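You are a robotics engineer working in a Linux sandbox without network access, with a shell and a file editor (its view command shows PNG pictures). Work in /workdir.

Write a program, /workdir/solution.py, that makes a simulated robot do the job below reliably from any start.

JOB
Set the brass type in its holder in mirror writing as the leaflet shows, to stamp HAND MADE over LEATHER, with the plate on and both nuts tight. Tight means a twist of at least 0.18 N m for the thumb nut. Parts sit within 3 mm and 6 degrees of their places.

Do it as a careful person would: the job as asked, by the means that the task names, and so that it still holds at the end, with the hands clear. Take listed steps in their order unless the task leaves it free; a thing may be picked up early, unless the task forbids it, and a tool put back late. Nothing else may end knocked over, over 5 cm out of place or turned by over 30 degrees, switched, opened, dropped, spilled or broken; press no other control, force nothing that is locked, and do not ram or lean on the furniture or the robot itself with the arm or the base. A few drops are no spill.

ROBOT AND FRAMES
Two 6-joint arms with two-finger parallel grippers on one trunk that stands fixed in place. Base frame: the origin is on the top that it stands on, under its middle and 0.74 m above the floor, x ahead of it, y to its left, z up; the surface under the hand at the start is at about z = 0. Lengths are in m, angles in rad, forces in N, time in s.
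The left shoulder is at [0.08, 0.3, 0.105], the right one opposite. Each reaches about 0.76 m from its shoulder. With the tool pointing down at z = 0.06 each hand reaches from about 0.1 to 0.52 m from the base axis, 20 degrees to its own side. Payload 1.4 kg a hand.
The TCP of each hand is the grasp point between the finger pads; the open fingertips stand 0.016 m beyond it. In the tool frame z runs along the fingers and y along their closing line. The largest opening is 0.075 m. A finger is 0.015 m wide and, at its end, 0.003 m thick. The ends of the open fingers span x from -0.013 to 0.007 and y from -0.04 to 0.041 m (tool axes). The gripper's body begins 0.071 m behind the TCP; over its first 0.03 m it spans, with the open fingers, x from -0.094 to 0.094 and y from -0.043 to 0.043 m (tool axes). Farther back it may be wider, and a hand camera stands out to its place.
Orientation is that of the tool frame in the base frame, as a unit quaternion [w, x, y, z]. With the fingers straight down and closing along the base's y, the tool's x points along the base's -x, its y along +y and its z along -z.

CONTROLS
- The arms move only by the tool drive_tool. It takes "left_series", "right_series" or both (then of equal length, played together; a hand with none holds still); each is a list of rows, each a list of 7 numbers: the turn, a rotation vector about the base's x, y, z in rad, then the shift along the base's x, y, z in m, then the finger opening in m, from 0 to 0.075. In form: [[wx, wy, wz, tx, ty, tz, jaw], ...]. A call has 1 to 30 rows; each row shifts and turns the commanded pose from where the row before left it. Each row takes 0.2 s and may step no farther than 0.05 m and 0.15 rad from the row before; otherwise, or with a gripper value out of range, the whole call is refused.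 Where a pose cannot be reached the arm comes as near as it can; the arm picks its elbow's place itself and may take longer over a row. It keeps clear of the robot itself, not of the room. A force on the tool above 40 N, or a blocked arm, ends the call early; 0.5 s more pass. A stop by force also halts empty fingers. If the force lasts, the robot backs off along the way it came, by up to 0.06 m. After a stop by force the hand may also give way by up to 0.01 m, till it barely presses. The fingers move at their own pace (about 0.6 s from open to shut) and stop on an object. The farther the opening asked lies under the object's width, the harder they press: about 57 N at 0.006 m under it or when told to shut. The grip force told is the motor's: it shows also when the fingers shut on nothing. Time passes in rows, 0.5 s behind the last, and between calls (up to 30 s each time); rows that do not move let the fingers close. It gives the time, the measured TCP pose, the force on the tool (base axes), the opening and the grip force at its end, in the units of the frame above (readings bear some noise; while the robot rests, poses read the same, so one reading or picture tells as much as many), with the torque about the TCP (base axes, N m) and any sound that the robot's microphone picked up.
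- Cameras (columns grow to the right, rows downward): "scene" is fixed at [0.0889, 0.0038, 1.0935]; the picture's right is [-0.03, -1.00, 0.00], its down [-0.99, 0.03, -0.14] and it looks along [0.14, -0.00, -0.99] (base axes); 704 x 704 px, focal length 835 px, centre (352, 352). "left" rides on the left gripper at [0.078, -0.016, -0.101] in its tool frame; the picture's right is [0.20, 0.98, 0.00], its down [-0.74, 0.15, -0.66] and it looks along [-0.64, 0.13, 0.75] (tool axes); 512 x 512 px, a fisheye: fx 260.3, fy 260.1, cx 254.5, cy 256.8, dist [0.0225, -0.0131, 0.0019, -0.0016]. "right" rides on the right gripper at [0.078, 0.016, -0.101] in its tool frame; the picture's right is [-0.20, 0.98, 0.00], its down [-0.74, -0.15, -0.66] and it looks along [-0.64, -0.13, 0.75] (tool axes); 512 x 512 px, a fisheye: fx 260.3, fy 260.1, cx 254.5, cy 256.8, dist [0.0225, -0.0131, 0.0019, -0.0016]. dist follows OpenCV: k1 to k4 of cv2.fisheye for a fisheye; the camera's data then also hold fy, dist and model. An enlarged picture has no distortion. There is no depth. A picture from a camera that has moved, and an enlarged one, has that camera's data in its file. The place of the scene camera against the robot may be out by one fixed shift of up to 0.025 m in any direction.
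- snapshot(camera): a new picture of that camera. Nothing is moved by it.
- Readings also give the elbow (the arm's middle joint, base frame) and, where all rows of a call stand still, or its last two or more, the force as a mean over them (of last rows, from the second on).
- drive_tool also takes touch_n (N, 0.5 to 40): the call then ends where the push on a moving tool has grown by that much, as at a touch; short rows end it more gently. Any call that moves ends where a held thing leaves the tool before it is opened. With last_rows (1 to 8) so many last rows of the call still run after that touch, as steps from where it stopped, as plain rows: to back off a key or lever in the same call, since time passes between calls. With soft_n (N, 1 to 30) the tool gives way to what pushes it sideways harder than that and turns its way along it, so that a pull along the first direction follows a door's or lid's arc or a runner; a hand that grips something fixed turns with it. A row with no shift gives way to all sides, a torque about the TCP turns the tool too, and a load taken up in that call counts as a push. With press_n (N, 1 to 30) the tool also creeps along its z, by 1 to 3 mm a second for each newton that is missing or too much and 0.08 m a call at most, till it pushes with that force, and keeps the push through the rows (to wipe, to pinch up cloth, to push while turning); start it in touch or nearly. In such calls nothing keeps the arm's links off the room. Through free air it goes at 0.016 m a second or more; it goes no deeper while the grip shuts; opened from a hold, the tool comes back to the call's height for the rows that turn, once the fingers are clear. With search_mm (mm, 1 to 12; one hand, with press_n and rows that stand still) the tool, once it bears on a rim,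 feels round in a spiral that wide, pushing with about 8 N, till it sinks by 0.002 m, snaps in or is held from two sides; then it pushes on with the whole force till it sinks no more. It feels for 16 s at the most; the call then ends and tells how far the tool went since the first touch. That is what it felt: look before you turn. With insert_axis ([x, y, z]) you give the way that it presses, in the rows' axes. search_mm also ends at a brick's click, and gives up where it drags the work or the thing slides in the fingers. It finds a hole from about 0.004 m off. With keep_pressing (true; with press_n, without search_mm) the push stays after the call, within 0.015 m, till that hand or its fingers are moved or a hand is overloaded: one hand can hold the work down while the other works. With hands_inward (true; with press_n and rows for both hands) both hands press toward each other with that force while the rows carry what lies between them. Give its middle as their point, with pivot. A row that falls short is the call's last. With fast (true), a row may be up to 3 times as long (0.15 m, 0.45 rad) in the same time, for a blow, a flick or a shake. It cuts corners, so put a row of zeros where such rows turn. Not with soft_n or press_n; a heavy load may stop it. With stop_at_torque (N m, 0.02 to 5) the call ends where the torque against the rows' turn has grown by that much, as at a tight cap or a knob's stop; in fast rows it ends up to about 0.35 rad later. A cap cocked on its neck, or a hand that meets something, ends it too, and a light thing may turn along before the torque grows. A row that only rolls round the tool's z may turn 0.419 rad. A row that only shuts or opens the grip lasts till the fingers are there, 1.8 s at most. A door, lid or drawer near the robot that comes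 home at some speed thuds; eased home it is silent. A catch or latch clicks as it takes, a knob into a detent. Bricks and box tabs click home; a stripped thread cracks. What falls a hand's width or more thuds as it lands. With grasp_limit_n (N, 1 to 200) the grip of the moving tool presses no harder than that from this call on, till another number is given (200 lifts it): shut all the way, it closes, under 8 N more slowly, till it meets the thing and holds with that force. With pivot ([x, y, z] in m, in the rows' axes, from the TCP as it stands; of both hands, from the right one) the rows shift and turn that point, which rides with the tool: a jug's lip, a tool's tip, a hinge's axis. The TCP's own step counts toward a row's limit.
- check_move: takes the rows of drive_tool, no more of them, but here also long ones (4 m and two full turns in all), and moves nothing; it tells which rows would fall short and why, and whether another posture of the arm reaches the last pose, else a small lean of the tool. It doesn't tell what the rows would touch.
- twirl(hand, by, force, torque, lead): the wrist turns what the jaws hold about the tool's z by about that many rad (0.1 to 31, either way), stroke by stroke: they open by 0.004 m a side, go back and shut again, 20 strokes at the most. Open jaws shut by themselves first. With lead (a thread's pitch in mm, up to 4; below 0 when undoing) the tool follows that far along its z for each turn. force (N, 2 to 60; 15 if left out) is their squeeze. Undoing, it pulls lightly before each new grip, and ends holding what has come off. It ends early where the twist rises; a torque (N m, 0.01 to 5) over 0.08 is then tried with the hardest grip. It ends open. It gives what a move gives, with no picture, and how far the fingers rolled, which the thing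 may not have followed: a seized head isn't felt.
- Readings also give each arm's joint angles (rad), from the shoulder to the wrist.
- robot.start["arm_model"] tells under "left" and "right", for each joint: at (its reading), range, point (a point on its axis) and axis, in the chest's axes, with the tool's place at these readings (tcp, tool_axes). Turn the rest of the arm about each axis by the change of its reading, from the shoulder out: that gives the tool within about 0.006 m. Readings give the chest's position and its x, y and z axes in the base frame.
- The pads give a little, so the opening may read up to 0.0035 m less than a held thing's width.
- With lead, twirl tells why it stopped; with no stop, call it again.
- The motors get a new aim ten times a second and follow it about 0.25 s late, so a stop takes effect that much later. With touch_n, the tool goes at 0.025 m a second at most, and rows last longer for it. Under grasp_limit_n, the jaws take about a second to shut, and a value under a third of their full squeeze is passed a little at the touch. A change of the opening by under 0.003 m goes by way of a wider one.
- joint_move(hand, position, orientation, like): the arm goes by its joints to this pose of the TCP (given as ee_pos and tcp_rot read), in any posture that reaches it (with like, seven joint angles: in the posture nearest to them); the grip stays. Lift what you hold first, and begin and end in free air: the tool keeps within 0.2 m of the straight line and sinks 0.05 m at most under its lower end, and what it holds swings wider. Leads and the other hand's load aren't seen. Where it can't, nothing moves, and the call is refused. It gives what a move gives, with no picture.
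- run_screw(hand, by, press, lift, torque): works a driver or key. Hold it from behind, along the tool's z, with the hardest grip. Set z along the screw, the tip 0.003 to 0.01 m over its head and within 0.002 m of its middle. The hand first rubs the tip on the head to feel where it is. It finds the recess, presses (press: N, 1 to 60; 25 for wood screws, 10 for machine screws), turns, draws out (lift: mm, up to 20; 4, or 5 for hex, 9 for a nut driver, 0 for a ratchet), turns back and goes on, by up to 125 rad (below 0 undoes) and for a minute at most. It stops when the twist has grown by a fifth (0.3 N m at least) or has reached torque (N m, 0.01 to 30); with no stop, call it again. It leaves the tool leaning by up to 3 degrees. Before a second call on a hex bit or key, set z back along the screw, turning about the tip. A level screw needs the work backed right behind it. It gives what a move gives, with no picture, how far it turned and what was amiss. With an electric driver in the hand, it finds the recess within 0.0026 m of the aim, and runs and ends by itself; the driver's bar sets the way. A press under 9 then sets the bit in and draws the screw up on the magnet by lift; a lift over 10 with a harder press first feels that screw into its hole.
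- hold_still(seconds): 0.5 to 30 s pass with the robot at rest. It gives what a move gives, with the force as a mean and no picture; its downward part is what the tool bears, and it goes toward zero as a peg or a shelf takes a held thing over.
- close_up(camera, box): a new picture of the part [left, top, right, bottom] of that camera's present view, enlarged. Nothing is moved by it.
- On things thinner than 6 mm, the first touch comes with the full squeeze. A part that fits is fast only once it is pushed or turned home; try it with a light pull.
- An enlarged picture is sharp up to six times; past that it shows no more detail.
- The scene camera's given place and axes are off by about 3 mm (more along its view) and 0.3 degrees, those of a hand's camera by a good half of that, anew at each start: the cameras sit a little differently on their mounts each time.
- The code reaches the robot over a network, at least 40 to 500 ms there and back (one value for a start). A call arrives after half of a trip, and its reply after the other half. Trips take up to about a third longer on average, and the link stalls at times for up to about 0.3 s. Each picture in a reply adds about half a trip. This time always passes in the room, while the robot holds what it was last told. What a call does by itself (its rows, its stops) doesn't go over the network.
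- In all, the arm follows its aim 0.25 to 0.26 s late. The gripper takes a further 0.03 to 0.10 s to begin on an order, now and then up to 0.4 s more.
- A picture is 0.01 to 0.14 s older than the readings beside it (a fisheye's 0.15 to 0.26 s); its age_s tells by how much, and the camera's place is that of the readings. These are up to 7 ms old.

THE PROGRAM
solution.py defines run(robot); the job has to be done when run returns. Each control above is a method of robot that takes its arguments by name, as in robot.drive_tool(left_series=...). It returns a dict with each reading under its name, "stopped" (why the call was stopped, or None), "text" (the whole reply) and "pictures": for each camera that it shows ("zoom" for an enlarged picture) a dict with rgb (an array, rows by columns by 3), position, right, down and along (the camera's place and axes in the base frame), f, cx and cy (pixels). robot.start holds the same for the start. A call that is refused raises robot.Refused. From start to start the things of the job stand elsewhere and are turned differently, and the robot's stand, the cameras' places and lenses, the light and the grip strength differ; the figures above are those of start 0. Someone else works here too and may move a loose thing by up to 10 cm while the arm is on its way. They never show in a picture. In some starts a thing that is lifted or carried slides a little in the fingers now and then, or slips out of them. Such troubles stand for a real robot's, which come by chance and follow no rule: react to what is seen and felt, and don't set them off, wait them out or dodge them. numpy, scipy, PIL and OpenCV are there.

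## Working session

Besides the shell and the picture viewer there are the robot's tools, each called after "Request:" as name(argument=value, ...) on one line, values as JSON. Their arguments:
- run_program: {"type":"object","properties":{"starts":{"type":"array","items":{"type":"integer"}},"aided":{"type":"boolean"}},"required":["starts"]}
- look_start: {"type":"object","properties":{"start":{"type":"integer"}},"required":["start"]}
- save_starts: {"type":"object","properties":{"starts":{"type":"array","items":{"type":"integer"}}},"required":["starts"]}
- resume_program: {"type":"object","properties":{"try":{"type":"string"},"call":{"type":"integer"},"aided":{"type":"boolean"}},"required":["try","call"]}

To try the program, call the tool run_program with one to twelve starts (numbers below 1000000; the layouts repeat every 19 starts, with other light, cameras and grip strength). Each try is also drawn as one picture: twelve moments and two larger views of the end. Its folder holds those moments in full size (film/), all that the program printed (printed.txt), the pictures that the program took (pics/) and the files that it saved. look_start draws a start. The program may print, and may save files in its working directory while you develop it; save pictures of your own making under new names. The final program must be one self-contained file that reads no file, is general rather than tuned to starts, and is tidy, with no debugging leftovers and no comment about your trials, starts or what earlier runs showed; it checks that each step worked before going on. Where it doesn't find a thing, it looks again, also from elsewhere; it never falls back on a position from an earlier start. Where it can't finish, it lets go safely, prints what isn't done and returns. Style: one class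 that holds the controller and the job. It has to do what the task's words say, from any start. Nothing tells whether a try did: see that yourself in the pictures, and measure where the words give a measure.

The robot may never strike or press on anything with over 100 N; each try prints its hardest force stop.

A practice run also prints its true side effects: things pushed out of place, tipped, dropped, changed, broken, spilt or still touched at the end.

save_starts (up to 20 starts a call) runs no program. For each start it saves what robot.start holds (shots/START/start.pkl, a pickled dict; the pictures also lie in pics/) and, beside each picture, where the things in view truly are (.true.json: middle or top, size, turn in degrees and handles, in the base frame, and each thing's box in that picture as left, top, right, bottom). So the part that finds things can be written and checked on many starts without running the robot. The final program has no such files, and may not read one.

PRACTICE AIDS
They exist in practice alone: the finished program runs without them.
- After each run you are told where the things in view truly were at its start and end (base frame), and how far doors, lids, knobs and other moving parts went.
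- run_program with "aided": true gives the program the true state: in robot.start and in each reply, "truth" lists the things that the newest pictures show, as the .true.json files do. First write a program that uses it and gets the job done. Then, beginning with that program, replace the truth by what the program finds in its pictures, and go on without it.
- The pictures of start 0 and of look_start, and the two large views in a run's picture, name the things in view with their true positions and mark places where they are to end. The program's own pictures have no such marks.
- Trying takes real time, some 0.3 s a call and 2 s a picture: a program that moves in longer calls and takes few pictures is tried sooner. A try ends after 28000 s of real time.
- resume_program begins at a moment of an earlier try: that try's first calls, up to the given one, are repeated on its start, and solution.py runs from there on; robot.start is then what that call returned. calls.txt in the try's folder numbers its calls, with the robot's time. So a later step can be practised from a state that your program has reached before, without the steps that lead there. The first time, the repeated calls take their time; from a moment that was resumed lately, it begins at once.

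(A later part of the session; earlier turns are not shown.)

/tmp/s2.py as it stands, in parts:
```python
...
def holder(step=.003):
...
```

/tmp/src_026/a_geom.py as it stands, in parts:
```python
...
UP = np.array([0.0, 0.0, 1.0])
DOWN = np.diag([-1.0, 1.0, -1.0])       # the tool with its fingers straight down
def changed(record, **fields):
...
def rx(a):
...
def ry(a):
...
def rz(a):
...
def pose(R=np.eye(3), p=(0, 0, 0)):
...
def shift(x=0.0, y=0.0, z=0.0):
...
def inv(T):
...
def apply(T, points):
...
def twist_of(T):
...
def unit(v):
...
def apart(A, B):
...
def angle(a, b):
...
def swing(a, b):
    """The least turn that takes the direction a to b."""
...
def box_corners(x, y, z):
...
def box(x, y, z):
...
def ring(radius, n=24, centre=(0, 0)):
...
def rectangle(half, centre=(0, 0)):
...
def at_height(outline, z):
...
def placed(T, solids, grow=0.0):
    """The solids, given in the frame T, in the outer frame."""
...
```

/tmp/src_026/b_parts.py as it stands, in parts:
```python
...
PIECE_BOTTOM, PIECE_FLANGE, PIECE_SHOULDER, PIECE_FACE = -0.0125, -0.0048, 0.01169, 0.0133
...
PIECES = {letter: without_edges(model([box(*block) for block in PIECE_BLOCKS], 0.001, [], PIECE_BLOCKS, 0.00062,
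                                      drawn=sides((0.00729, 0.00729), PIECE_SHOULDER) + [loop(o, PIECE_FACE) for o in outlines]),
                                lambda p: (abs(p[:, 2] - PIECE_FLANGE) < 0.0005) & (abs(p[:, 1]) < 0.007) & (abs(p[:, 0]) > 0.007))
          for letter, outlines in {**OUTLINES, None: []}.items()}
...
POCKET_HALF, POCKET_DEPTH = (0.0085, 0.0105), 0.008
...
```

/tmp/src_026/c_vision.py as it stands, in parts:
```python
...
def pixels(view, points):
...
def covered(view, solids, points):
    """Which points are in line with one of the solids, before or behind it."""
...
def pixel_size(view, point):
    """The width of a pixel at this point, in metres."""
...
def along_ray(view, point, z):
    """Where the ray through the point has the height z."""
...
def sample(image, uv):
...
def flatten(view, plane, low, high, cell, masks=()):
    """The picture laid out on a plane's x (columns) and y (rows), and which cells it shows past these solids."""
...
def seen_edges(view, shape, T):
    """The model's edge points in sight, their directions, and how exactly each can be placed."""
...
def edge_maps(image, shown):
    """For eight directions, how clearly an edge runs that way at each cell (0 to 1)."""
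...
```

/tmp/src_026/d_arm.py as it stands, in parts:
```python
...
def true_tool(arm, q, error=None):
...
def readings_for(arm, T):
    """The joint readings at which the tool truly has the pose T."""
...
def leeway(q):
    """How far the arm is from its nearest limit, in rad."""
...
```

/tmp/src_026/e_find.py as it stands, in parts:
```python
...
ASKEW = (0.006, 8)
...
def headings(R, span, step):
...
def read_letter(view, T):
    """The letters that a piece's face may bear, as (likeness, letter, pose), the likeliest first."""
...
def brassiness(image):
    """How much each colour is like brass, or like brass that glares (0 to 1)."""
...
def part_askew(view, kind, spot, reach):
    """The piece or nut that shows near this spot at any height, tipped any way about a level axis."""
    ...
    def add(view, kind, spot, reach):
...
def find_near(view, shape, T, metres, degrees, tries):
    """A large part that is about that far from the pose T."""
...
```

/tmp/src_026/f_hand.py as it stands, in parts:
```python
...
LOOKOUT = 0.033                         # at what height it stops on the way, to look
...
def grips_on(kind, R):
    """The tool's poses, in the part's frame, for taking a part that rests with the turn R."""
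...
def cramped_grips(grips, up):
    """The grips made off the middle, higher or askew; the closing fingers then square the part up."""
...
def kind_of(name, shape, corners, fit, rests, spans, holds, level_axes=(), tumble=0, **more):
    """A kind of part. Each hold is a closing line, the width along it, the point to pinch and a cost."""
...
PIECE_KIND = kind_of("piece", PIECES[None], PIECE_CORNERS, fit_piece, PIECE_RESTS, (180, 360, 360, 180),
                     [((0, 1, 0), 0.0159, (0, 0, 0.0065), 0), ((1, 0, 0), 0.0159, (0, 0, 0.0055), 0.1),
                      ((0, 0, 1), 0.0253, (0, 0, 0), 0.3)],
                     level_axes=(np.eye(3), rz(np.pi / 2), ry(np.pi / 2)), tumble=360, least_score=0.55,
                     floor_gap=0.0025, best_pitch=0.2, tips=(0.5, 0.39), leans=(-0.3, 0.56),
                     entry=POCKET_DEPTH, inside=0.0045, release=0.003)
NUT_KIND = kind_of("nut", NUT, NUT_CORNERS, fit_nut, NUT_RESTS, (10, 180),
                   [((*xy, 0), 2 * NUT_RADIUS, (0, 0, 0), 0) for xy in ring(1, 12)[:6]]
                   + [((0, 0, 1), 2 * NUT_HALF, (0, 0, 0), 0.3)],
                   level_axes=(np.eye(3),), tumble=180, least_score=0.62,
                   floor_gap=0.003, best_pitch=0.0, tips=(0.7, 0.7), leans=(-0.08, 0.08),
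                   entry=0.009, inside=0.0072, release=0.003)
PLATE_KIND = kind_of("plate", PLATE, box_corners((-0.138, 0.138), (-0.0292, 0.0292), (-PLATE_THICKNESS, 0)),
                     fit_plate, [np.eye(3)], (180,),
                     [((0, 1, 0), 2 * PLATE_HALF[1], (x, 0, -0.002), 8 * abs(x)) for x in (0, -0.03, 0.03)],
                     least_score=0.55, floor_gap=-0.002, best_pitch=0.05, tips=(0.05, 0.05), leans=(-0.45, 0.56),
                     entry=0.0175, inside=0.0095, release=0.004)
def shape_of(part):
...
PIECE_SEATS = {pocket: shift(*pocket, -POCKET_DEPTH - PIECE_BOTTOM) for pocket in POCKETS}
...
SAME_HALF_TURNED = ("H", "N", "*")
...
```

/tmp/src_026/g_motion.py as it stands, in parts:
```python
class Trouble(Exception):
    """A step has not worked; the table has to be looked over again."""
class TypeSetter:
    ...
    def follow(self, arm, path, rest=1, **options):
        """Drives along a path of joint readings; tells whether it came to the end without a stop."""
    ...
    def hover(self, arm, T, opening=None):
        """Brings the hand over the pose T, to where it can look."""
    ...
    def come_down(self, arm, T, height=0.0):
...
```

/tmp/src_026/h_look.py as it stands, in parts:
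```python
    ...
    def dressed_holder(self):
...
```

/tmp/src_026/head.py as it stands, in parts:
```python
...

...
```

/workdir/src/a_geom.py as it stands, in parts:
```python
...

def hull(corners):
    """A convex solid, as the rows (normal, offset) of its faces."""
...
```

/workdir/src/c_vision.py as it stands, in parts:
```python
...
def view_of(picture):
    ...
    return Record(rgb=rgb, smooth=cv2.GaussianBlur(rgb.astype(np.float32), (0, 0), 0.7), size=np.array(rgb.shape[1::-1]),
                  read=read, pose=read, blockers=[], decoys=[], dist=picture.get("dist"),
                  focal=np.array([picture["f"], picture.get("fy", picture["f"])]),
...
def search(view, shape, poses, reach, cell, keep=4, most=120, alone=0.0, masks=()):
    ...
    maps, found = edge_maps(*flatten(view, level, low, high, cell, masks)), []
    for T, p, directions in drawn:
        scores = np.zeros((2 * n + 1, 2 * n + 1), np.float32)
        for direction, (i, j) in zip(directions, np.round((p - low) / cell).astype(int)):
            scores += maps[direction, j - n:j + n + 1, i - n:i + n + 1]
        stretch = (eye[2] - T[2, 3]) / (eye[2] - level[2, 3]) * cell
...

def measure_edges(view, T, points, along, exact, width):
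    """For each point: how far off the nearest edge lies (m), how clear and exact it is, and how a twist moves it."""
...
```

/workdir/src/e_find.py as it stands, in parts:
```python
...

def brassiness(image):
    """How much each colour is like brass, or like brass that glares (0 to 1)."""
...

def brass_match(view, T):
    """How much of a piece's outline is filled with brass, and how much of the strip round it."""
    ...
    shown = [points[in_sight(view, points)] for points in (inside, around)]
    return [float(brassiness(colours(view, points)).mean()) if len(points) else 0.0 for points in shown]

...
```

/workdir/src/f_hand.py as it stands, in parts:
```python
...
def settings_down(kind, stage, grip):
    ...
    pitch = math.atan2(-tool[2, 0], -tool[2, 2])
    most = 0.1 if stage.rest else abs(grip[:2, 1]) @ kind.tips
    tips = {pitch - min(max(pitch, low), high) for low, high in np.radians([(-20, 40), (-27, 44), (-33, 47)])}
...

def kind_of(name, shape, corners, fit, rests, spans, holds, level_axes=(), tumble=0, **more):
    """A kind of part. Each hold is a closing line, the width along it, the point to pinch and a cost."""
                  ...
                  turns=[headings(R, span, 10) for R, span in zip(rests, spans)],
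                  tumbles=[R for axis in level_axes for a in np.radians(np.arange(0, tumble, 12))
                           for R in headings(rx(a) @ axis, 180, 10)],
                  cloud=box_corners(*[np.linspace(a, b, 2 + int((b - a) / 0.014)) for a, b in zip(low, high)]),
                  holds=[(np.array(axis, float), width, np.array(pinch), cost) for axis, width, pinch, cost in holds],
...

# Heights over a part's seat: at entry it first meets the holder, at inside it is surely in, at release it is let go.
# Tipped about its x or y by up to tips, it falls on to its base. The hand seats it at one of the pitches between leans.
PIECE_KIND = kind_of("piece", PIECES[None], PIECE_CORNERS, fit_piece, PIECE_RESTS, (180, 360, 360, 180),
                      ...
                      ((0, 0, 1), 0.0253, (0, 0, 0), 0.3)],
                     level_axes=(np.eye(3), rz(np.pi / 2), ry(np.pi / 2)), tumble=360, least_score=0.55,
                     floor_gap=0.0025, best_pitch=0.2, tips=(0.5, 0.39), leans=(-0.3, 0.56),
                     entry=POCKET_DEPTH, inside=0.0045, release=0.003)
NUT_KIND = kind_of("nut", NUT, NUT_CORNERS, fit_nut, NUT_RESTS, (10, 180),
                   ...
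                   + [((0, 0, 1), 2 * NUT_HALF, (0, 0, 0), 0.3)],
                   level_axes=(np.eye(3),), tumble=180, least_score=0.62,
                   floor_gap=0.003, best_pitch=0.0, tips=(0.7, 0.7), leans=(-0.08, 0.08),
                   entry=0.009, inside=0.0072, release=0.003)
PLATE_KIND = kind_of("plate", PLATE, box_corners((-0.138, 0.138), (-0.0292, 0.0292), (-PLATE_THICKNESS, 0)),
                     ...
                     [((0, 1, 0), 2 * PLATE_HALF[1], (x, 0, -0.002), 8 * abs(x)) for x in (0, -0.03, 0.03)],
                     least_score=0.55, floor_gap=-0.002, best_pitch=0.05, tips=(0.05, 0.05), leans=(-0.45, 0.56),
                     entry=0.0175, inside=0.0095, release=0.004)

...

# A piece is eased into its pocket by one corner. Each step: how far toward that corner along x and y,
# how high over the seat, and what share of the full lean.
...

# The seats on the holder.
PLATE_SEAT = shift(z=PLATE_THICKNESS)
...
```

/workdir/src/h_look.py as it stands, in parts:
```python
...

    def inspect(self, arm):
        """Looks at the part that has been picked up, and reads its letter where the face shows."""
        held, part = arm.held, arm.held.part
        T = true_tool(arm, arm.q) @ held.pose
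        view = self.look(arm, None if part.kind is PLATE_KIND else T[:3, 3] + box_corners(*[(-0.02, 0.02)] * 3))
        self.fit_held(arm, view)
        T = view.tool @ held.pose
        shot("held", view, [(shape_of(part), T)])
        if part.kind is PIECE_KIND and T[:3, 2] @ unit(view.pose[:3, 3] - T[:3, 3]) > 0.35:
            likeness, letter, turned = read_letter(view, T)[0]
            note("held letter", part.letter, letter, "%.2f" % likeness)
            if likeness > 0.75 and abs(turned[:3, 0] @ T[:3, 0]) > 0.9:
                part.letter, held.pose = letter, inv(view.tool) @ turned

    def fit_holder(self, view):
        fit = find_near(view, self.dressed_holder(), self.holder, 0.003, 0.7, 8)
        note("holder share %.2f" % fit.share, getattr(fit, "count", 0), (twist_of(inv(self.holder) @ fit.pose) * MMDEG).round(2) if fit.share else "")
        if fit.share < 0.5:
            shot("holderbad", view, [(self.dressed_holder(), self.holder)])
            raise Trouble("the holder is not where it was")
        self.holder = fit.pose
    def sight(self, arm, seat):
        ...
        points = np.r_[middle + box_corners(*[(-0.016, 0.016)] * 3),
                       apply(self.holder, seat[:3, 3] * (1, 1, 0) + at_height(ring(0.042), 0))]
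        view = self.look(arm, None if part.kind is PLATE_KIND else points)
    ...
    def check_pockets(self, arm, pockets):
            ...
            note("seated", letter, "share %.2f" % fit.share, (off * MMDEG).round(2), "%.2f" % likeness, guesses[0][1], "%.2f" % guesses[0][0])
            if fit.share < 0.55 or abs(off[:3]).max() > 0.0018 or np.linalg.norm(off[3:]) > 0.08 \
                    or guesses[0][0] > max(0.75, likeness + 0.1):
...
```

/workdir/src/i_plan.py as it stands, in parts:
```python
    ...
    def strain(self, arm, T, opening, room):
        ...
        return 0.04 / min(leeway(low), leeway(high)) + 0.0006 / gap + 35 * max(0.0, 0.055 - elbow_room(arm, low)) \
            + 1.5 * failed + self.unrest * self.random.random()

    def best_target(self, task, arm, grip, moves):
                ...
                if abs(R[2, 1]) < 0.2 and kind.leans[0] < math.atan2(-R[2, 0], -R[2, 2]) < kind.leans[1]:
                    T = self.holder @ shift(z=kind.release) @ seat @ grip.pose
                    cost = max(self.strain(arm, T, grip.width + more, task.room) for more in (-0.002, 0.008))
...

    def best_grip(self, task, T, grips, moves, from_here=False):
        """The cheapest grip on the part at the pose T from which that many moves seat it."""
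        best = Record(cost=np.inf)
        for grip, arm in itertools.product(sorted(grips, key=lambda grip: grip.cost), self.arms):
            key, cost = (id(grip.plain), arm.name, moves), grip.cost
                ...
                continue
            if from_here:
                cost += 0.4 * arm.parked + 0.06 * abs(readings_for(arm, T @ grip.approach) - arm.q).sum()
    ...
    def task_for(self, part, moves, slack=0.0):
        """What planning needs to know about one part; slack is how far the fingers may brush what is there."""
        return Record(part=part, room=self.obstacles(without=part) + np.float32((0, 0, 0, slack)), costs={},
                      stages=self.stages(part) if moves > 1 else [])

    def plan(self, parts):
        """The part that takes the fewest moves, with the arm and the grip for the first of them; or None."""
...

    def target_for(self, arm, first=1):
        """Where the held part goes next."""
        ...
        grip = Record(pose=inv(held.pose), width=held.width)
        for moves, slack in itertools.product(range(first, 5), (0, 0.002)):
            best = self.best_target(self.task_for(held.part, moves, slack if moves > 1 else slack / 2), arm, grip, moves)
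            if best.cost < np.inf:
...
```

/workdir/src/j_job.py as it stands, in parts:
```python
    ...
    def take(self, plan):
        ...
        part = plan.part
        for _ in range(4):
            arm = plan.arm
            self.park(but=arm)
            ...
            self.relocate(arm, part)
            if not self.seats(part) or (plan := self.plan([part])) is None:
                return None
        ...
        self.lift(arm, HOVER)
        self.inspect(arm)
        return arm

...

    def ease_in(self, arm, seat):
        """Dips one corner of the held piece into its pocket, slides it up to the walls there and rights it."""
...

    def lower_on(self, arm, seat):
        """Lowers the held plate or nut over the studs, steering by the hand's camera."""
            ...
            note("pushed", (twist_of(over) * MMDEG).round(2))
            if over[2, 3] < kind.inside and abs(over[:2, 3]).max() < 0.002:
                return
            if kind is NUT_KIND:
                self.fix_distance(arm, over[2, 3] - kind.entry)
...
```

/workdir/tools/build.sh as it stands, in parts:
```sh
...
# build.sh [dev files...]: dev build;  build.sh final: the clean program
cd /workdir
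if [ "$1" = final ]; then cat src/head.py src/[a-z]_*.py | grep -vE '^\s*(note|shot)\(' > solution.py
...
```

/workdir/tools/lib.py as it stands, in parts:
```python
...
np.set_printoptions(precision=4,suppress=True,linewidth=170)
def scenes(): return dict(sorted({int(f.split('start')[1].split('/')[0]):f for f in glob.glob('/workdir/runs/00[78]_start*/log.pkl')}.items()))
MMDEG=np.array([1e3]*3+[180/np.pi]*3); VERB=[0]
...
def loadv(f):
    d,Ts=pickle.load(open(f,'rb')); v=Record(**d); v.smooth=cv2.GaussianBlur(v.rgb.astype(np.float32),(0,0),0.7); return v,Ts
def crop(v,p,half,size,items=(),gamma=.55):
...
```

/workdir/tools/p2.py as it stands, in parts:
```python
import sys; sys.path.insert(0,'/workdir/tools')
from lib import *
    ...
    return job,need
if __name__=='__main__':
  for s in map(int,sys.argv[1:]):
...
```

```bash
cd /workdir && cat > tools/ed.py <<'EOF'
import os; os.chdir('/workdir')
def _p(f): return f if '/' in f else 'src/%s.py'%f
def sub(f,*pairs):
    f=_p(f); s=open(f).read()
    for a,b in zip(pairs[::2],pairs[1::2]):
        assert a in s,(f,a); s=s.replace(a,b)
    open(f,'w').write(s)
def between(f,a,b,new):
    f=_p(f); s=open(f).read(); i=s.index(a); j=s.index(b,i) if b else len(s); open(f,'w').write(s[:i]+new+s[j:])
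EOF
cat > /tmp/ed1.py <<'EOF'
import sys; sys.path.insert(0,'/workdir/tools')
from ed import *
sub('f_hand','most = 0.1 if stage.rest else abs(grip[:2, 1]) @ kind.tips','most = kind.tips[2] if stage.rest else abs(grip[:2, 1]) @ kind.tips[:2]',
'''# Heights over a part's seat: at entry it first meets the holder, at inside it is surely in, at release it is let go.
# Tipped about its x or y by up to tips, it falls on to its base. The hand seats it at one of the pitches between leans.''',
'''# Heights over a part's seat: at entry it first meets the holder, it is pushed toward release, and within inside it is on.
# Tipped by up to tips (upright about its x or y, or lying), it falls back. The hand seats it at a pitch within leans.''',
'tips=(0.5, 0.39), leans','tips=(0.5, 0.39, 0.45), leans','inside=0.0045, release=0.003','inside=(-0.006, 0.0028), release=0.003',
'tips=(0.7, 0.7)','tips=(0.7, 0.7, 0)','inside=0.0072, release=0.003','inside=(0.0025, 0.0072), release=0.0005',
'tips=(0.05, 0.05)','tips=(0.05, 0.05, 0)','inside=0.0095,','inside=(-0.003, 0.0095),')
between('f_hand','# A piece is eased into','# The seats on the holder','''# A piece is eased into its pocket by one corner. Each step: how far toward that corner along x and y and
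# how high over the seat (mm), and how far it leans that way along x and y (rad).
EASING = np.array([(-1, -2, 13, 0.06, 0.11), (-2, -3.5, 13, 0.12, 0.22), (-2, -3.5, 10, 0.12, 0.22),
                   (-2, -3.5, 6.5, 0.12, 0.22), (0, -3.5, 6.5, 0.12, 0.22), (2, -3.5, 6, 0.12, 0.22),
                   (4, -3.5, 5.5, 0.12, 0.22), (4, -3.5, 5.5, 0.12, 0.22), (2, -2, 5, 0.06, 0.22),
                   (1, 0, 4.5, 0.03, 0.22), (1, 2, 4.5, 0, 0.22), (1, 4, 4.5, 0, 0.22), (1, 5, 4, 0, 0.22),
                   (0.5, 4, 3, 0, 0.15), (0.5, 3, 2, 0, 0.07), (0, 2, 0, 0, 0), (0, 0, -2, 0, 0)]) * (1e-3, 1e-3, 1e-3, 1, 1)


def eased(seat, corner, x, y, z, lean_x, lean_y):
    """A piece's pose on the holder at one step of EASING toward the corner (the signs of x and y)."""
    foot = shift(*seat[:3, 3]) @ shift(z=PIECE_BOTTOM)
    R = rx(-lean_y * corner[1]) @ ry(lean_x * corner[0])
    return foot @ pose(R, (x * corner[0], y * corner[1], z)) @ inv(foot) @ seat


''')
sub('i_plan','+ 1.5 * failed','+ 2.5 * failed','shift(z=kind.release) @ seat','shift(z=max(kind.release, 0.003) + 2 * task.slack) @ seat',
'''    def best_grip(self, task, T, grips, moves, from_here=False):
        """The cheapest grip on the part at the pose T from which that many moves seat it."""
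        best = Record(cost=np.inf)
''','''    def best_grip(self, task, T, grips, moves, to_beat=None):
        """The cheapest grip on the part at the pose T from which that many moves seat it.

        With a plan to beat this is the first move, and the way from where the arms are counts too.
        """
        best = to_beat or Record(cost=np.inf)
''','            if from_here:','            if to_beat:',
'''costs={},
                      stages=''','''slack=slack,
                      costs={}, stages=''','itertools.product(range(first, 5), (0, 0.002))','itertools.product(range(first, 5), (0, 0.0015))',
'moves, slack if moves > 1 else slack / 2)','moves, slack)')
between('i_plan','    def plan(self','    def target_for','''    def plan(self, parts, slack=0.0):
        """The part that is the easiest to seat, with the arm and the grip for its first move; or None."""
        best = Record(cost=np.inf)
        parts = sorted(parts, key=lambda part: min(apart(part.pose, true_tool(arm, arm.q)) + arm.parked for arm in self.arms))
        for cramped, moves in itertools.product((False, True), (1, 2, 3, 4)):
            for part in parts:
                grips = grips_on(part.kind, part.pose[:3, :3])
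                grips = cramped_grips(grips, part.pose[2, :3]) if cramped else grips
                before, best = best, self.best_grip(self.task_for(part, moves, slack), part.pose, grips, moves, best)
                if moves > 1 and best is not before:
                    break
            if best.cost < 2.5 + (1.5 + 2 * self.unrest) * moves:
                break
        return best if best.cost < np.inf else None

''')
sub('j_job','''        for _ in range(4):
            arm = plan.arm''','''        for slack in (0.0, 0.001, 0.002, 0.002):
            arm = plan.arm''','self.plan([part])) is None','self.plan([part], slack)) is None','''        self.inspect(arm)
        return arm''','''        self.read_held(arm, self.inspect(arm))
        return arm''','''            if over[2, 3] < kind.inside and abs(over[:2, 3]).max() < 0.002:
                return
            if kind is NUT_KIND:''','''            if kind.inside[0] < over[2, 3] < kind.inside[1] and abs(over[:2, 3]).max() < 0.002:
                return
            if kind is NUT_KIND and over[2, 3] > kind.inside[1]:''')
between('j_job','    def ease_in(','    def lower_on','''    def corners_for(self, arm, seat):
        """The corners of a pocket for which the hand has room to lean, the freest first."""
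        room = self.obstacles(arm)

        def freedom(corner):
            q = readings_for(arm, self.holder @ eased(seat, corner, 0, 0, 0.007, *EASING[:, 3:].max(0)) @ inv(arm.held.pose))
            return min(self.clearance(arm, q, arm.width, room), 0.04 * leeway(q))

        corners = sorted(itertools.product((1, -1), repeat=2), key=freedom, reverse=True)
        note("corners", [(c, round(freedom(c) * 1000, 1)) for c in corners])
        return [corner for corner in corners if freedom(corner) > -0.001] or corners[:1]

    def over_seat(self, arm, seat):
        """Where the arm's readings have the held part, from its seat."""
        return (inv(self.holder @ seat) @ true_tool(arm, arm.q) @ arm.held.pose)[:3, 3]

    def dip(self, arm, seat, corner, vigour):
        """Dips one corner of the held piece into its pocket, slides it up to the walls there and rights it."""
        to_tool, arm.aim = inv(arm.held.pose), arm.q
        self.come_down(arm, self.holder @ seat @ to_tool, EASING[0, 2])
        lag = self.over_seat(arm, seat)[2] - EASING[0, 2]
        note("over", (self.over_seat(arm, seat) * 1000).round(1), corner)
        if lag > 0.006:
            self.doubted.append((self.holder @ seat)[:3, 3])
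            raise Trouble("something lies on a pocket")
        steps, arm.aim = EASING.copy(), (arm.aim + arm.q) / 2
        steps[:, :2] += 0.15 * vigour * np.maximum(steps[:, :2], 0)
        steps[:, 2] -= (max(0.0, lag / 2) + 0.0007 * vigour) * (steps[:, 2] < POCKET_DEPTH)
        self.follow(arm, [readings_for(arm, self.holder @ eased(seat, corner, *step) @ to_tool) for step in steps])

    def ease_in(self, arm, seat):
        """Brings the held piece down into its pocket."""
        corners = self.corners_for(arm, seat)
        self.hover(arm, self.holder @ seat @ inv(arm.held.pose))
        for attempt in range(7):
            self.sight(arm, seat)
            self.dip(arm, seat, corners[attempt % len(corners)], min(attempt, 4))
            off = self.over_seat(arm, seat)
            note("eased", (off * 1000).round(1))
            if PIECE_KIND.inside[0] < off[2] < PIECE_KIND.inside[1] and abs(off[:2]).max() < 0.0045:
                return
            shot("blocked", self.look(arm, (T := true_tool(arm, arm.q) @ arm.held.pose)[:3, 3] + box_corners(*[(-0.025, 0.025)] * 3)), [(shape_of(arm.held.part), T), (self.dressed_holder(), self.holder)])
            self.lift(arm, LOOKOUT - EASING[-1, 2], 0.008)
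        raise Trouble("a piece does not go into its pocket")

''')
between('h_look','    def inspect(self','    def fit_holder','''    def inspect(self, arm):
        """Measures the held part in a picture of its own, and gives that."""
        part, T = arm.held.part, true_tool(arm, arm.q) @ arm.held.pose
        view = self.look(arm, None if part.kind is PLATE_KIND else T[:3, 3] + box_corners(*[(-0.02, 0.02)] * 3))
        self.fit_held(arm, view)
        shot("held", view, [(shape_of(part), view.tool @ arm.held.pose)])
        return view

    @staticmethod
    def read_held(arm, view):
        """Reads the held piece's letter, if its face shows."""
        part, T = arm.held.part, view.tool @ arm.held.pose
        if part.kind is PIECE_KIND and T[:3, 2] @ unit(view.pose[:3, 3] - T[:3, 3]) > 0.35:
            likeness, letter, turned = read_letter(view, T)[0]
            note("held letter", part.letter, letter, "%.2f" % likeness)
            if likeness > 0.75 and abs(turned[:3, 0] @ T[:3, 0]) > 0.9:
                kept = letter in SAME_HALF_TURNED
                part.letter, arm.held.pose = letter, arm.held.pose if kept else inv(view.tool) @ turned

''')
sub('h_look','at_height(ring(0.042), 0))]','at_height(ring(0.08 if part.kind is NUT_KIND else 0.042), 0))]','abs(off[:3]).max() > 0.0018','abs(off[:3]).max() > 0.0028')
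EOF
rm -rf /tmp/src_pre && cp -r src /tmp/src_pre && python3 /tmp/ed1.py && sh tools/build.sh dev/full.py
```

```text
2198 solution.py
```

```bash
cd /workdir && ls runs/026_start22/v*sweep* runs/026_start26/v*sweep* runs/026_start24/v*sweep* | wc -l; grep -E "sweep|askew|TROUBLE" runs/026_start22/log.txt | cut -c1-170 | head -60; grep -E "sweep|askew|TROUBLE" runs/026_start26/log.txt | cut -c1-170 | head -50
```

```text
12
45 131/276/46 sweep [ 0.117 -0.502] [('E', False, [0.114, -0.475, 0.012])]
194 404/716/65 TROUBLE a piece is not home in its pocket
210 451/817/108 askew piece [ 0.2   -0.089  0.   ] 0.65
210 451/817/108 sweep [ 0.192 -0.177] [('*', True, [0.198, -0.079, 0.051])]
347 794/1285/175 TROUBLE no part that is needed is found within reach
397 910/1484/203 TROUBLE a piece does not go into its pocket
441 999/1614/228 TROUBLE a piece does not go into its pocket
491 1114/1823/273 TROUBLE no part that is needed is found within reach
508 1180/1961/316 TROUBLE no part that is needed is found within reach
537 1267/2081/355 TROUBLE no part that is needed is found within reach
552 1320/2196/399 TROUBLE no part that is needed is found within reach
44 152/296/50 sweep [0.439 0.077] []
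48 170/319/52 sweep [0.189 0.252] [('*', False, [0.204, 0.34, 0.013]), ('*', False, [0.219, 0.292, 0.013])]
50 177/330/54 sweep [ 0.513 -0.124] []
53 189/352/61 askew piece [0.282 0.059 0.   ] 0.53
53 189/357/66 askew piece [0.244 0.073 0.   ] 0.42
53 189/365/74 askew piece [ 0.262 -0.031  0.   ] 0.67
53 189/365/74 sweep [0.264 0.027] [('piece', True, [0.254, -0.025, 0.029])]
55 219/405/84 TROUBLE a piece is not where it was
82 285/521/109 TROUBLE a piece is not home in its pocket
98 332/623/141 askew piece [ 0.217 -0.035  0.   ] 0.49
98 332/631/148 askew piece [ 0.253 -0.021  0.   ] 0.65
98 332/631/148 sweep [ 0.239 -0.023] [('piece', True, [0.255, -0.037, 0.057])]
112 378/673/152 TROUBLE a piece is not home in its pocket
128 421/759/183 askew piece [0.232 0.018 0.   ] 0.78
128 421/759/183 sweep [ 0.214 -0.048] [('A', True, [0.224, 0.007, 0.026])]
325 882/1397/240 TROUBLE the fingers did not get round a piece
376 1021/1609/296 TROUBLE no grip on a piece is settled on
499 1296/2091/391 TROUBLE the holder is not where it was
543 1393/2272/444 TROUBLE a piece does not go into its pocket
570 1464/2400/492 TROUBLE the holder is not where it was
615 1562/2566/544 TROUBLE a piece does not go into its pocket
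```

```bash
cd /workdir && ls runs/026_start22/*sweep* runs/026_start26/*sweep* runs/026_start24/*sweep*; ls runs/026_start22/*bad* runs/026_start26/*bad*; python3 tools/mont.py /tmp/m.png 3 500 runs/026_start22/s0210_sweep.jpg runs/026_start22/s019*seatedbad.jpg runs/026_start26/s0053_sweep.jpg runs/026_start26/s0098_sweep.jpg runs/026_start26/s0128_sweep.jpg runs/026_start26/s008*seatedbad.jpg
```

```text
runs/026_start22/s0045_sweep.jpg
runs/026_start22/s0210_sweep.jpg
runs/026_start22/v0045_sweep.pkl
runs/026_start22/v0210_sweep.pkl
runs/026_start24/s0214_sweep.jpg
runs/026_start24/s0662_sweep.jpg
runs/026_start24/s0664_sweep.jpg
runs/026_start24/s0666_sweep.jpg
runs/026_start24/v0214_sweep.pkl
runs/026_start24/v0662_sweep.pkl
runs/026_start24/v0664_sweep.pkl
runs/026_start24/v0666_sweep.pkl
runs/026_start26/s0044_sweep.jpg
runs/026_start26/s0048_sweep.jpg
runs/026_start26/s0050_sweep.jpg
runs/026_start26/s0053_sweep.jpg
runs/026_start26/s0098_sweep.jpg
runs/026_start26/s0128_sweep.jpg
runs/026_start26/v0044_sweep.pkl
runs/026_start26/v0048_sweep.pkl
runs/026_start26/v0050_sweep.pkl
runs/026_start26/v0053_sweep.pkl
runs/026_start26/v0098_sweep.pkl
runs/026_start26/v0128_sweep.pkl
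runs/026_start22/s0194_seatedbad.jpg
runs/026_start22/v0194_seatedbad.pkl
runs/026_start26/s0082_seatedbad.jpg
runs/026_start26/s0112_seatedbad.jpg
runs/026_start26/s0499_holderbad.jpg
runs/026_start26/s0570_holderbad.jpg
runs/026_start26/v0082_seatedbad.pkl
runs/026_start26/v0112_seatedbad.pkl
runs/026_start26/v0499_holderbad.pkl
runs/026_start26/v0570_holderbad.pkl
```

View /tmp/m.png

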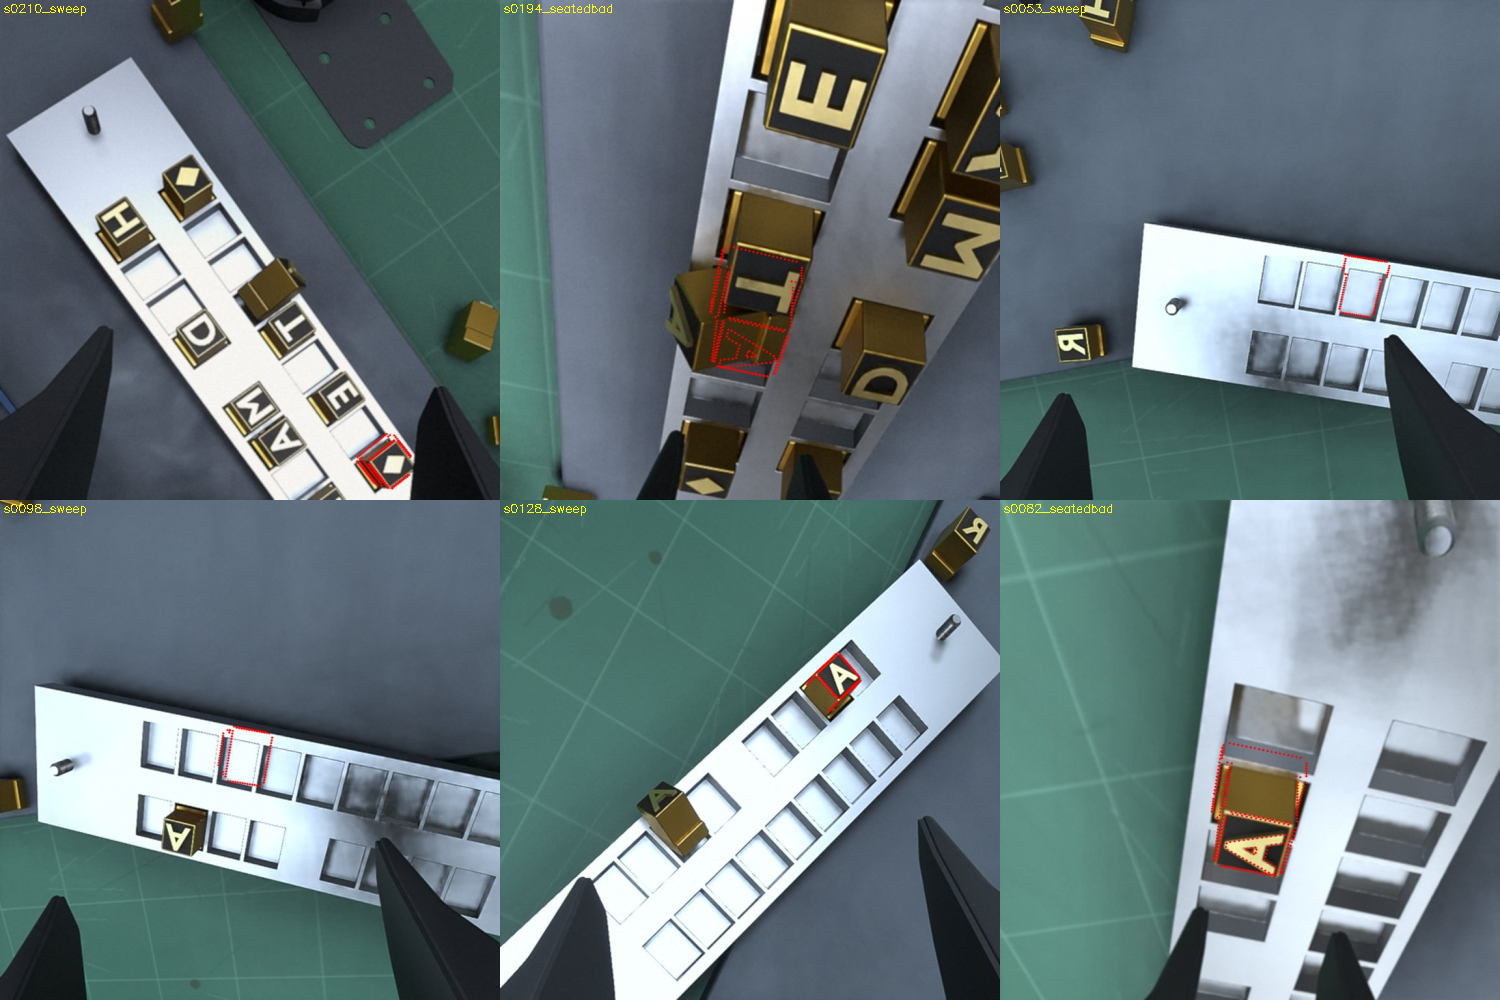

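```bash
cd /workdir && cat > /tmp/ed2.py <<'EOF'
import sys; sys.path.insert(0,'/workdir/tools')
from ed import *
sub('a_geom','''def hull(corners):''','''def directions(n):
    """That many directions spread evenly over the sphere, from the top down."""
    z, a = np.linspace(1, -1, 2 * n + 1)[1::2], np.arange(n) * np.pi * (3 - math.sqrt(5))
    return np.c_[np.sqrt(1 - z * z)[:, None] * np.c_[np.cos(a), np.sin(a)], z]


def hull(corners):''')
sub('c_vision','blockers=[], decoys=[], dist=','blockers=[], decoys=[], glare=True, dist=','directions))\n    if not drawn' if 0 else 'for T, p, directions in drawn:','for T, p, ways in drawn:',
'for direction, (i, j) in zip(directions,','for way, (i, j) in zip(ways,','maps[direction, j','maps[way, j')
between('e_find','def brassiness','def brass_match','''def brassiness(view, image):
    """How much each colour is like brass (0 to 1); where the view allows for glare, pale colours count too."""
    red, green, blue = np.moveaxis(image, -1, 0)
    yellow = (red - blue) / (red + green + blue + 40) * (green > 0.6 * red)
    if view.glare:
        return np.maximum((yellow - 0.02) / 0.05, (np.minimum(red, green) - 200) / 25).clip(0, 1)
    return ((yellow - 0.07) / 0.07).clip(0, 1)


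def colours(view, points):
    return sample(view.smooth, pixels(view, points)[None])[0]


def brass_spots(view, z, masks, faces=()):
    """The middles, at the height z, of the piece-sized patches of brass in the view's part of the table.

    Brass on the masks does not count, but for more of it on the faces than a letter accounts for.
    """
    cell, brassy = 0.002, changed(view, smooth=brassiness(view, view.smooth))
    (brass, shown), (_, off_faces) = (flatten(brassy, shift(z=z), view.low, view.high, cell, solids) for solids in (masks, faces))
    brass = np.where(shown, brass, (2 * brass - 1) * ~off_faces)
    near, around = cv2.GaussianBlur(brass, (0, 0), 3), cv2.blur(brass, (41, 41))
    j, i = np.nonzero((near == cv2.dilate(near, np.ones((7, 7)))) & (near > 0.2) & (around < 0.45))
    return at_height(np.c_[i, j] * cell + view.low, z)[np.argsort(-near[j, i])]


''')
sub('e_find','brassiness(colours(view, points))','brassiness(view, colours(view, points))')
sub('f_hand','def kind_of(name, shape, corners, fit, rests, spans, holds, level_axes=(), tumble=0, **more):','def kind_of(name, shape, corners, fit, rests, spans, holds, **more):',
'''                  tumbles=[R for axis in level_axes for a in np.radians(np.arange(0, tumble, 12))
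                           for R in headings(rx(a) @ axis, 180, 10)],
''','',
'level_axes=(np.eye(3), rz(np.pi / 2), ry(np.pi / 2)), tumble=360, least_score','tumbles=[swing(UP, z) @ R for z in directions(180) for R in headings(np.eye(3), 180, 15)], least_score',
'level_axes=(np.eye(3),), tumble=180, least_score','tumbles=[swing(UP, z) for z in directions(400)[:200]], least_score')
EOF
python3 /tmp/ed2.py && sed -i 's/v=Record(\*\*d); v.smooth/v=Record(**{"glare":True,**d}); v.smooth/' tools/lib.py && cat > /tmp/t1.py <<'EOF'
exec(open('/workdir/tools/jobat.py').read())
def state_before(d,n): return max(f for f in glob.glob(d+'/state*.pkl') if int(f[-8:-4])<=n)
ims=[]
for d,name,pocket in [('026_start22','v0210_sweep',None),('026_start26','v0128_sweep',None),('026_start26','v0098_sweep',None),('026_start26','v0053_sweep',None)]:
    d='/workdir/runs/'+d; n=int(name[1:5]); v,Ts=loadv(f'{d}/{name}.pkl'); job=job_at(min(f for f in glob.glob(d+'/state*.pkl') if int(f[-8:-4])>=n))
    job.parts=[p for p in job.parts if not p.askew]
    print(name,len(job.filled),job.holder[:3,3])
    t0=time.time(); fit=find_near(changed(v,blockers=v.blockers[:2]),job.dressed_holder(),job.holder,0.005,1,20); print(fit.share,fit.count,(twist_of(inv(job.holder)@fit.pose)*MMDEG).round(1),time.time()-t0)
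    job.holder=fit.pose
    c=np.r_[(v.low+v.high)/2,0.02]; v=changed(job.among(changed(v,blockers=v.blockers[:2]),c,0.1),glare=False)
    faces=[s for k in job.filled for s in placed(job.holder@PIECE_SEATS[k],[box((-.006,.006),(-.006,.006),(PIECE_SHOULDER,PIECE_FACE))])]
    spots=brass_spots(v,0.0,v.decoys,faces); print(spots)
    for spot in spots[:3]:
        t0=time.time(); fit=part_askew(v,PIECE_KIND,spot,0.014); print('%.2f'%fit.score,'%.2f'%fit.share,fit.letter,apply(inv(job.holder),fit.pose[:3,3]),time.time()-t0)
        ims.append(label(crop(v,fit.pose[:3,3],.03,400,[(PIECES[fit.letter],fit.pose)],.8),'%s %.2f'%(name,fit.score)))
while len(ims)%4: ims.append(ims[0]*0)
cv2.imwrite('/tmp/m.png',np.vstack([np.hstack(ims[i:i+4]) for i in range(0,len(ims),4)]))
EOF
python3 /tmp/t1.py
```

```text
v0210_sweep 9 [ 0.2116 -0.1523  0.0288]
0.808277428150177 712 [-0.8  1.   1.1  0.3  0.5  0.2] 0.4098012447357178
[[ 0.1818 -0.1767  0.    ]]
0.97 1.00 None [ 0.0151 -0.0133  0.0268] 18.059491634368896
v0128_sweep 0 [ 0.2222 -0.0556  0.0268]
0.9527579545974731 730 [-0.5  0.5 -0.1  0.   0.   0.2] 0.23802804946899414
[[ 0.1955 -0.0777  0.    ]
 [ 0.2315  0.0163  0.    ]]
0.93 0.95 None [-0.0366  0.0184  0.0052] 12.323379516601562
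0.81 0.98 None [0.0534 0.0166 0.0163] 9.147513151168823
v0098_sweep 0 [ 0.2222 -0.0556  0.0268]
0.9602973461151123 708 [-0.4  0.1 -0.5 -0.1 -0.1  0.1] 0.24973464012145996
[[0.2266 0.0132 0.    ]]
0.75 0.95 None [0.058  0.0202 0.0005] 10.116599559783936
v0053_sweep 0 [ 0.2222 -0.0556  0.0268]
0.8341042399406433 501 [-0.5  0.4 -0.   0.1  0.5  0.2] 0.18439269065856934
[]
```

View /tmp/m.png

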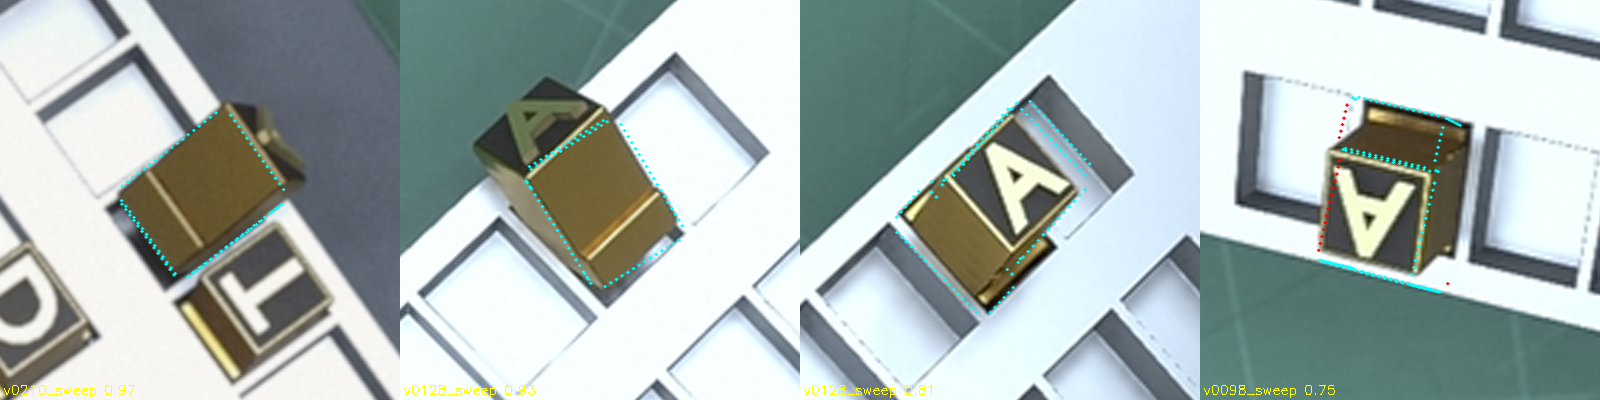

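```bash
cd /workdir && cat > /tmp/ed3.py <<'EOF'
import sys; sys.path.insert(0,'/workdir/tools')
from ed import *
sub('c_vision','''def measure_edges(''','''def evidence(view, shape, T):
    """The length of the model's edges that the picture shows, less that of the missing ones; overlaps count once."""
    points, along, exact = seen_edges(view, shape, T)
    offset, clear, _, _ = measure_edges(view, T, points, along, exact, 0.0003)
    found = (abs(offset) < 0.0003 + 0.0002 * (1 - exact)) * np.minimum(clear / 0.3, 1)
    uv = pixels(view, apply(T, points))
    crowd = np.exp(-(np.linalg.norm(uv[:, None] - uv, axis=2) * pixel_size(view, T[:3, 3]) / 0.0008) ** 2).sum(1)
    return float(((1.6 * found - 0.6) / crowd).sum())


def measure_edges(''')
EOF
python3 /tmp/ed3.py; cat > /tmp/t2.py <<'EOF'
exec(open('/workdir/tools/jobat.py').read())
import scipy.sparse as sp
CELL=0.001; H=19; FAR=0.17
def templates(kind):
    eye=Record(pose=pose(DOWN,FAR*UP),dist=None,centre=np.array([500,500]),focal=np.array([170.,170.]),size=np.array([1000,1000]),blockers=[])
    out=[]
    for R in kind.tumbles:
        T=pose(R); points,along,_=seen_edges(eye,kind.shape,T)
        def drop(p): p=apply(T,p); return p[:,:2]*FAR/(FAR-p[:,2:])/CELL+H
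        p=drop(points); d=drop(points+1e-4*along)-p
        im=np.zeros((10,2*H+1,2*H+1),np.float32)
        crowd=np.exp(-(np.linalg.norm(p[:,None]-p,axis=2)/0.8)**2).sum(1)
        np.add.at(im,(np.round(np.arctan2(d[:,1],d[:,0])*8/np.pi).astype(int)%8,*np.round(p).astype(int).T[::-1]),1/crowd)
        cv2.fillConvexPoly(im[8],cv2.convexHull(np.round(drop(kind.corners)*8).astype(np.int32)),1.0,shift=3)
        if kind is PIECE_KIND and R[2,2]>0.1:
            cv2.fillConvexPoly(im[9],np.round(drop(at_height(rectangle((.0075,.0075)),PIECE_SHOULDER))*8).astype(np.int32),1.0,shift=3); im[8]*=1-im[9]
        out.append(sp.csr_matrix(im.ravel()))
    return sp.vstack(out).tocsr()
t0=time.time(); TP={k.name:templates(k) for k in (PIECE_KIND,NUT_KIND)}; print('templates',time.time()-t0)
PAR=dict(base=.12,col=.06,keep=24)
def tumbled(view,kind,spot,reach):
    n=round(reach/CELL); eye=view.pose[:3,3]; R0=swing(UP,unit(eye-spot)); found=[]
    brassy=changed(view,smooth=brassiness(view,view.smooth))
    for z in (0.01,0.024,0.038,0.052):
        plane=pose(R0,along_ray(view,spot,z)); lo,hi=[-(H+n)*CELL]*2,[(H+n+.5)*CELL]*2
        image,shown=flatten(view,plane,lo,hi,CELL,view.blockers)
        brass,_=flatten(brassy,plane,lo,hi,CELL)
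        x=np.arange(-H-n,H+n+1)*CELL; free=~covered(view,view.decoys,apply(plane,box_corners(x,x,(0,)))).reshape(shown.shape).T
        side=(2*brass-1)*shown if kind is PIECE_KIND else -2*brass*shown
        side=np.where(free,side,np.minimum(side,0.2))
        maps=np.r_[(edge_maps(image,shown)-PAR['base'])*shown,[PAR['col']*side,PAR['col']*.6*brass*shown*free]].astype(np.float32)
        win=np.lib.stride_tricks.sliding_window_view(maps,(2*n+1,2*n+1),(1,2)).reshape(-1,(2*n+1)**2)
        scores=TP[kind.name]@win
        for k in np.argsort(-scores.max(1))[:60]:
            j,i=divmod(scores[k].argmax(),2*n+1)
            found.append((scores[k].max()*pixel_size(view,along_ray(view,spot,.03))/pixel_size(view,plane[:3,3]),plane@pose(kind.tumbles[k],((i-n)*CELL,(j-n)*CELL,0))))
    best=[]
    for s,T in sorted(found,key=lambda f:-f[0]):
        if len(best)<PAR['keep'] and all(angle(T[:3,2],B[:3,2])>.35 or abs(T[:3,0]@B[:3,0])<.94 or apart(T,B)>.02 for _,B in best): best.append((s,T))
    return best
def part_askew2(view,kind,spot,reach):
    fits=[]
    for rank,(s,T) in enumerate(tumbled(view,kind,spot,reach)):
        fit=kind.fit(view,T,ASKEW,0.0018); fit.rank=rank
        fit.ev=evidence(view,PIECES[fit.letter] if kind is PIECE_KIND else kind.shape,fit.pose)*pixel_size(view,along_ray(view,spot,.03))/pixel_size(view,fit.pose[:3,3]); fits.append(fit)
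    return max(fits,key=lambda f:f.ev*max(f.score,0.01))
if __name__=='__main__':
  ims=[]
  for d,name in [('026_start22','v0210_sweep'),('026_start26','v0128_sweep'),('026_start26','v0098_sweep'),('026_start22','v0194_seatedbad'),('026_start26','v0112_seatedbad')]:
    d='/workdir/runs/'+d; n=int(name[1:5]); v,Ts=loadv(f'{d}/{name}.pkl'); job=job_at(min(f for f in glob.glob(d+'/state*.pkl') if int(f[-8:-4])>=n))
    job.parts=[p for p in job.parts if not p.askew]
    if not hasattr(v,'low'): v.low,v.high=Ts[0][:2,3]-.06,Ts[0][:2,3]+.06
    fit=find_near(changed(v,blockers=v.blockers[:2]),job.dressed_holder(),job.holder,0.005,1,20); job.holder=fit.pose
    c=np.r_[(v.low+v.high)/2,0.02]; v=changed(job.among(changed(v,blockers=v.blockers[:2]),c,0.1),glare=False)
    faces=[s for k in job.filled for s in placed(job.holder@PIECE_SEATS[k],[box((-.006,.006),(-.006,.006),(PIECE_SHOULDER,PIECE_FACE))])]
    for spot in brass_spots(v,0.0,v.decoys,faces)[:3]:
        t0=time.time(); fit=part_askew2(v,PIECE_KIND,spot,0.011); print(name,'%.2f'%fit.score,'%.2f'%fit.share,fit.rank,'%.0f'%fit.ev,fit.letter,apply(inv(job.holder),fit.pose[:3,3]),time.time()-t0)
        ims.append(label(crop(v,fit.pose[:3,3],.03,400,[(PIECES[fit.letter],fit.pose)],.8),'%s %.2f'%(name,fit.score)))
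  while len(ims)%4: ims.append(ims[0]*0)
  cv2.imwrite('/tmp/m.png',np.vstack([np.hstack(ims[i:i+4]) for i in range(0,len(ims),4)]))
EOF
python3 /tmp/t2.py
```

```text
templates 5.766431093215942
v0210_sweep 0.71 0.89 5 70 None [ 0.0149 -0.0121  0.0281] 2.650350570678711
v0128_sweep 1.06 0.95 0 101 A [-0.0406  0.0212  0.0162] 1.7797908782958984
v0128_sweep 0.98 0.96 23 80 A [0.0558 0.0171 0.0055] 1.7125780582427979
v0098_sweep 0.99 0.98 1 81 A [0.0568 0.0168 0.0052] 1.7705655097961426
v0194_seatedbad 0.79 0.88 2 37 None [-0.0456  0.0096  0.0233] 1.6204617023468018
v0194_seatedbad 0.74 0.94 2 82 None [ 0.0165 -0.022   0.0088] 1.9642257690429688
v0194_seatedbad 0.76 0.95 21 55 None [-0.048  -0.0209  0.0289] 2.0546555519104004
v0112_seatedbad 0.74 0.93 0 94 None [-0.0385  0.0228  0.0076] 1.6293041706085205
```

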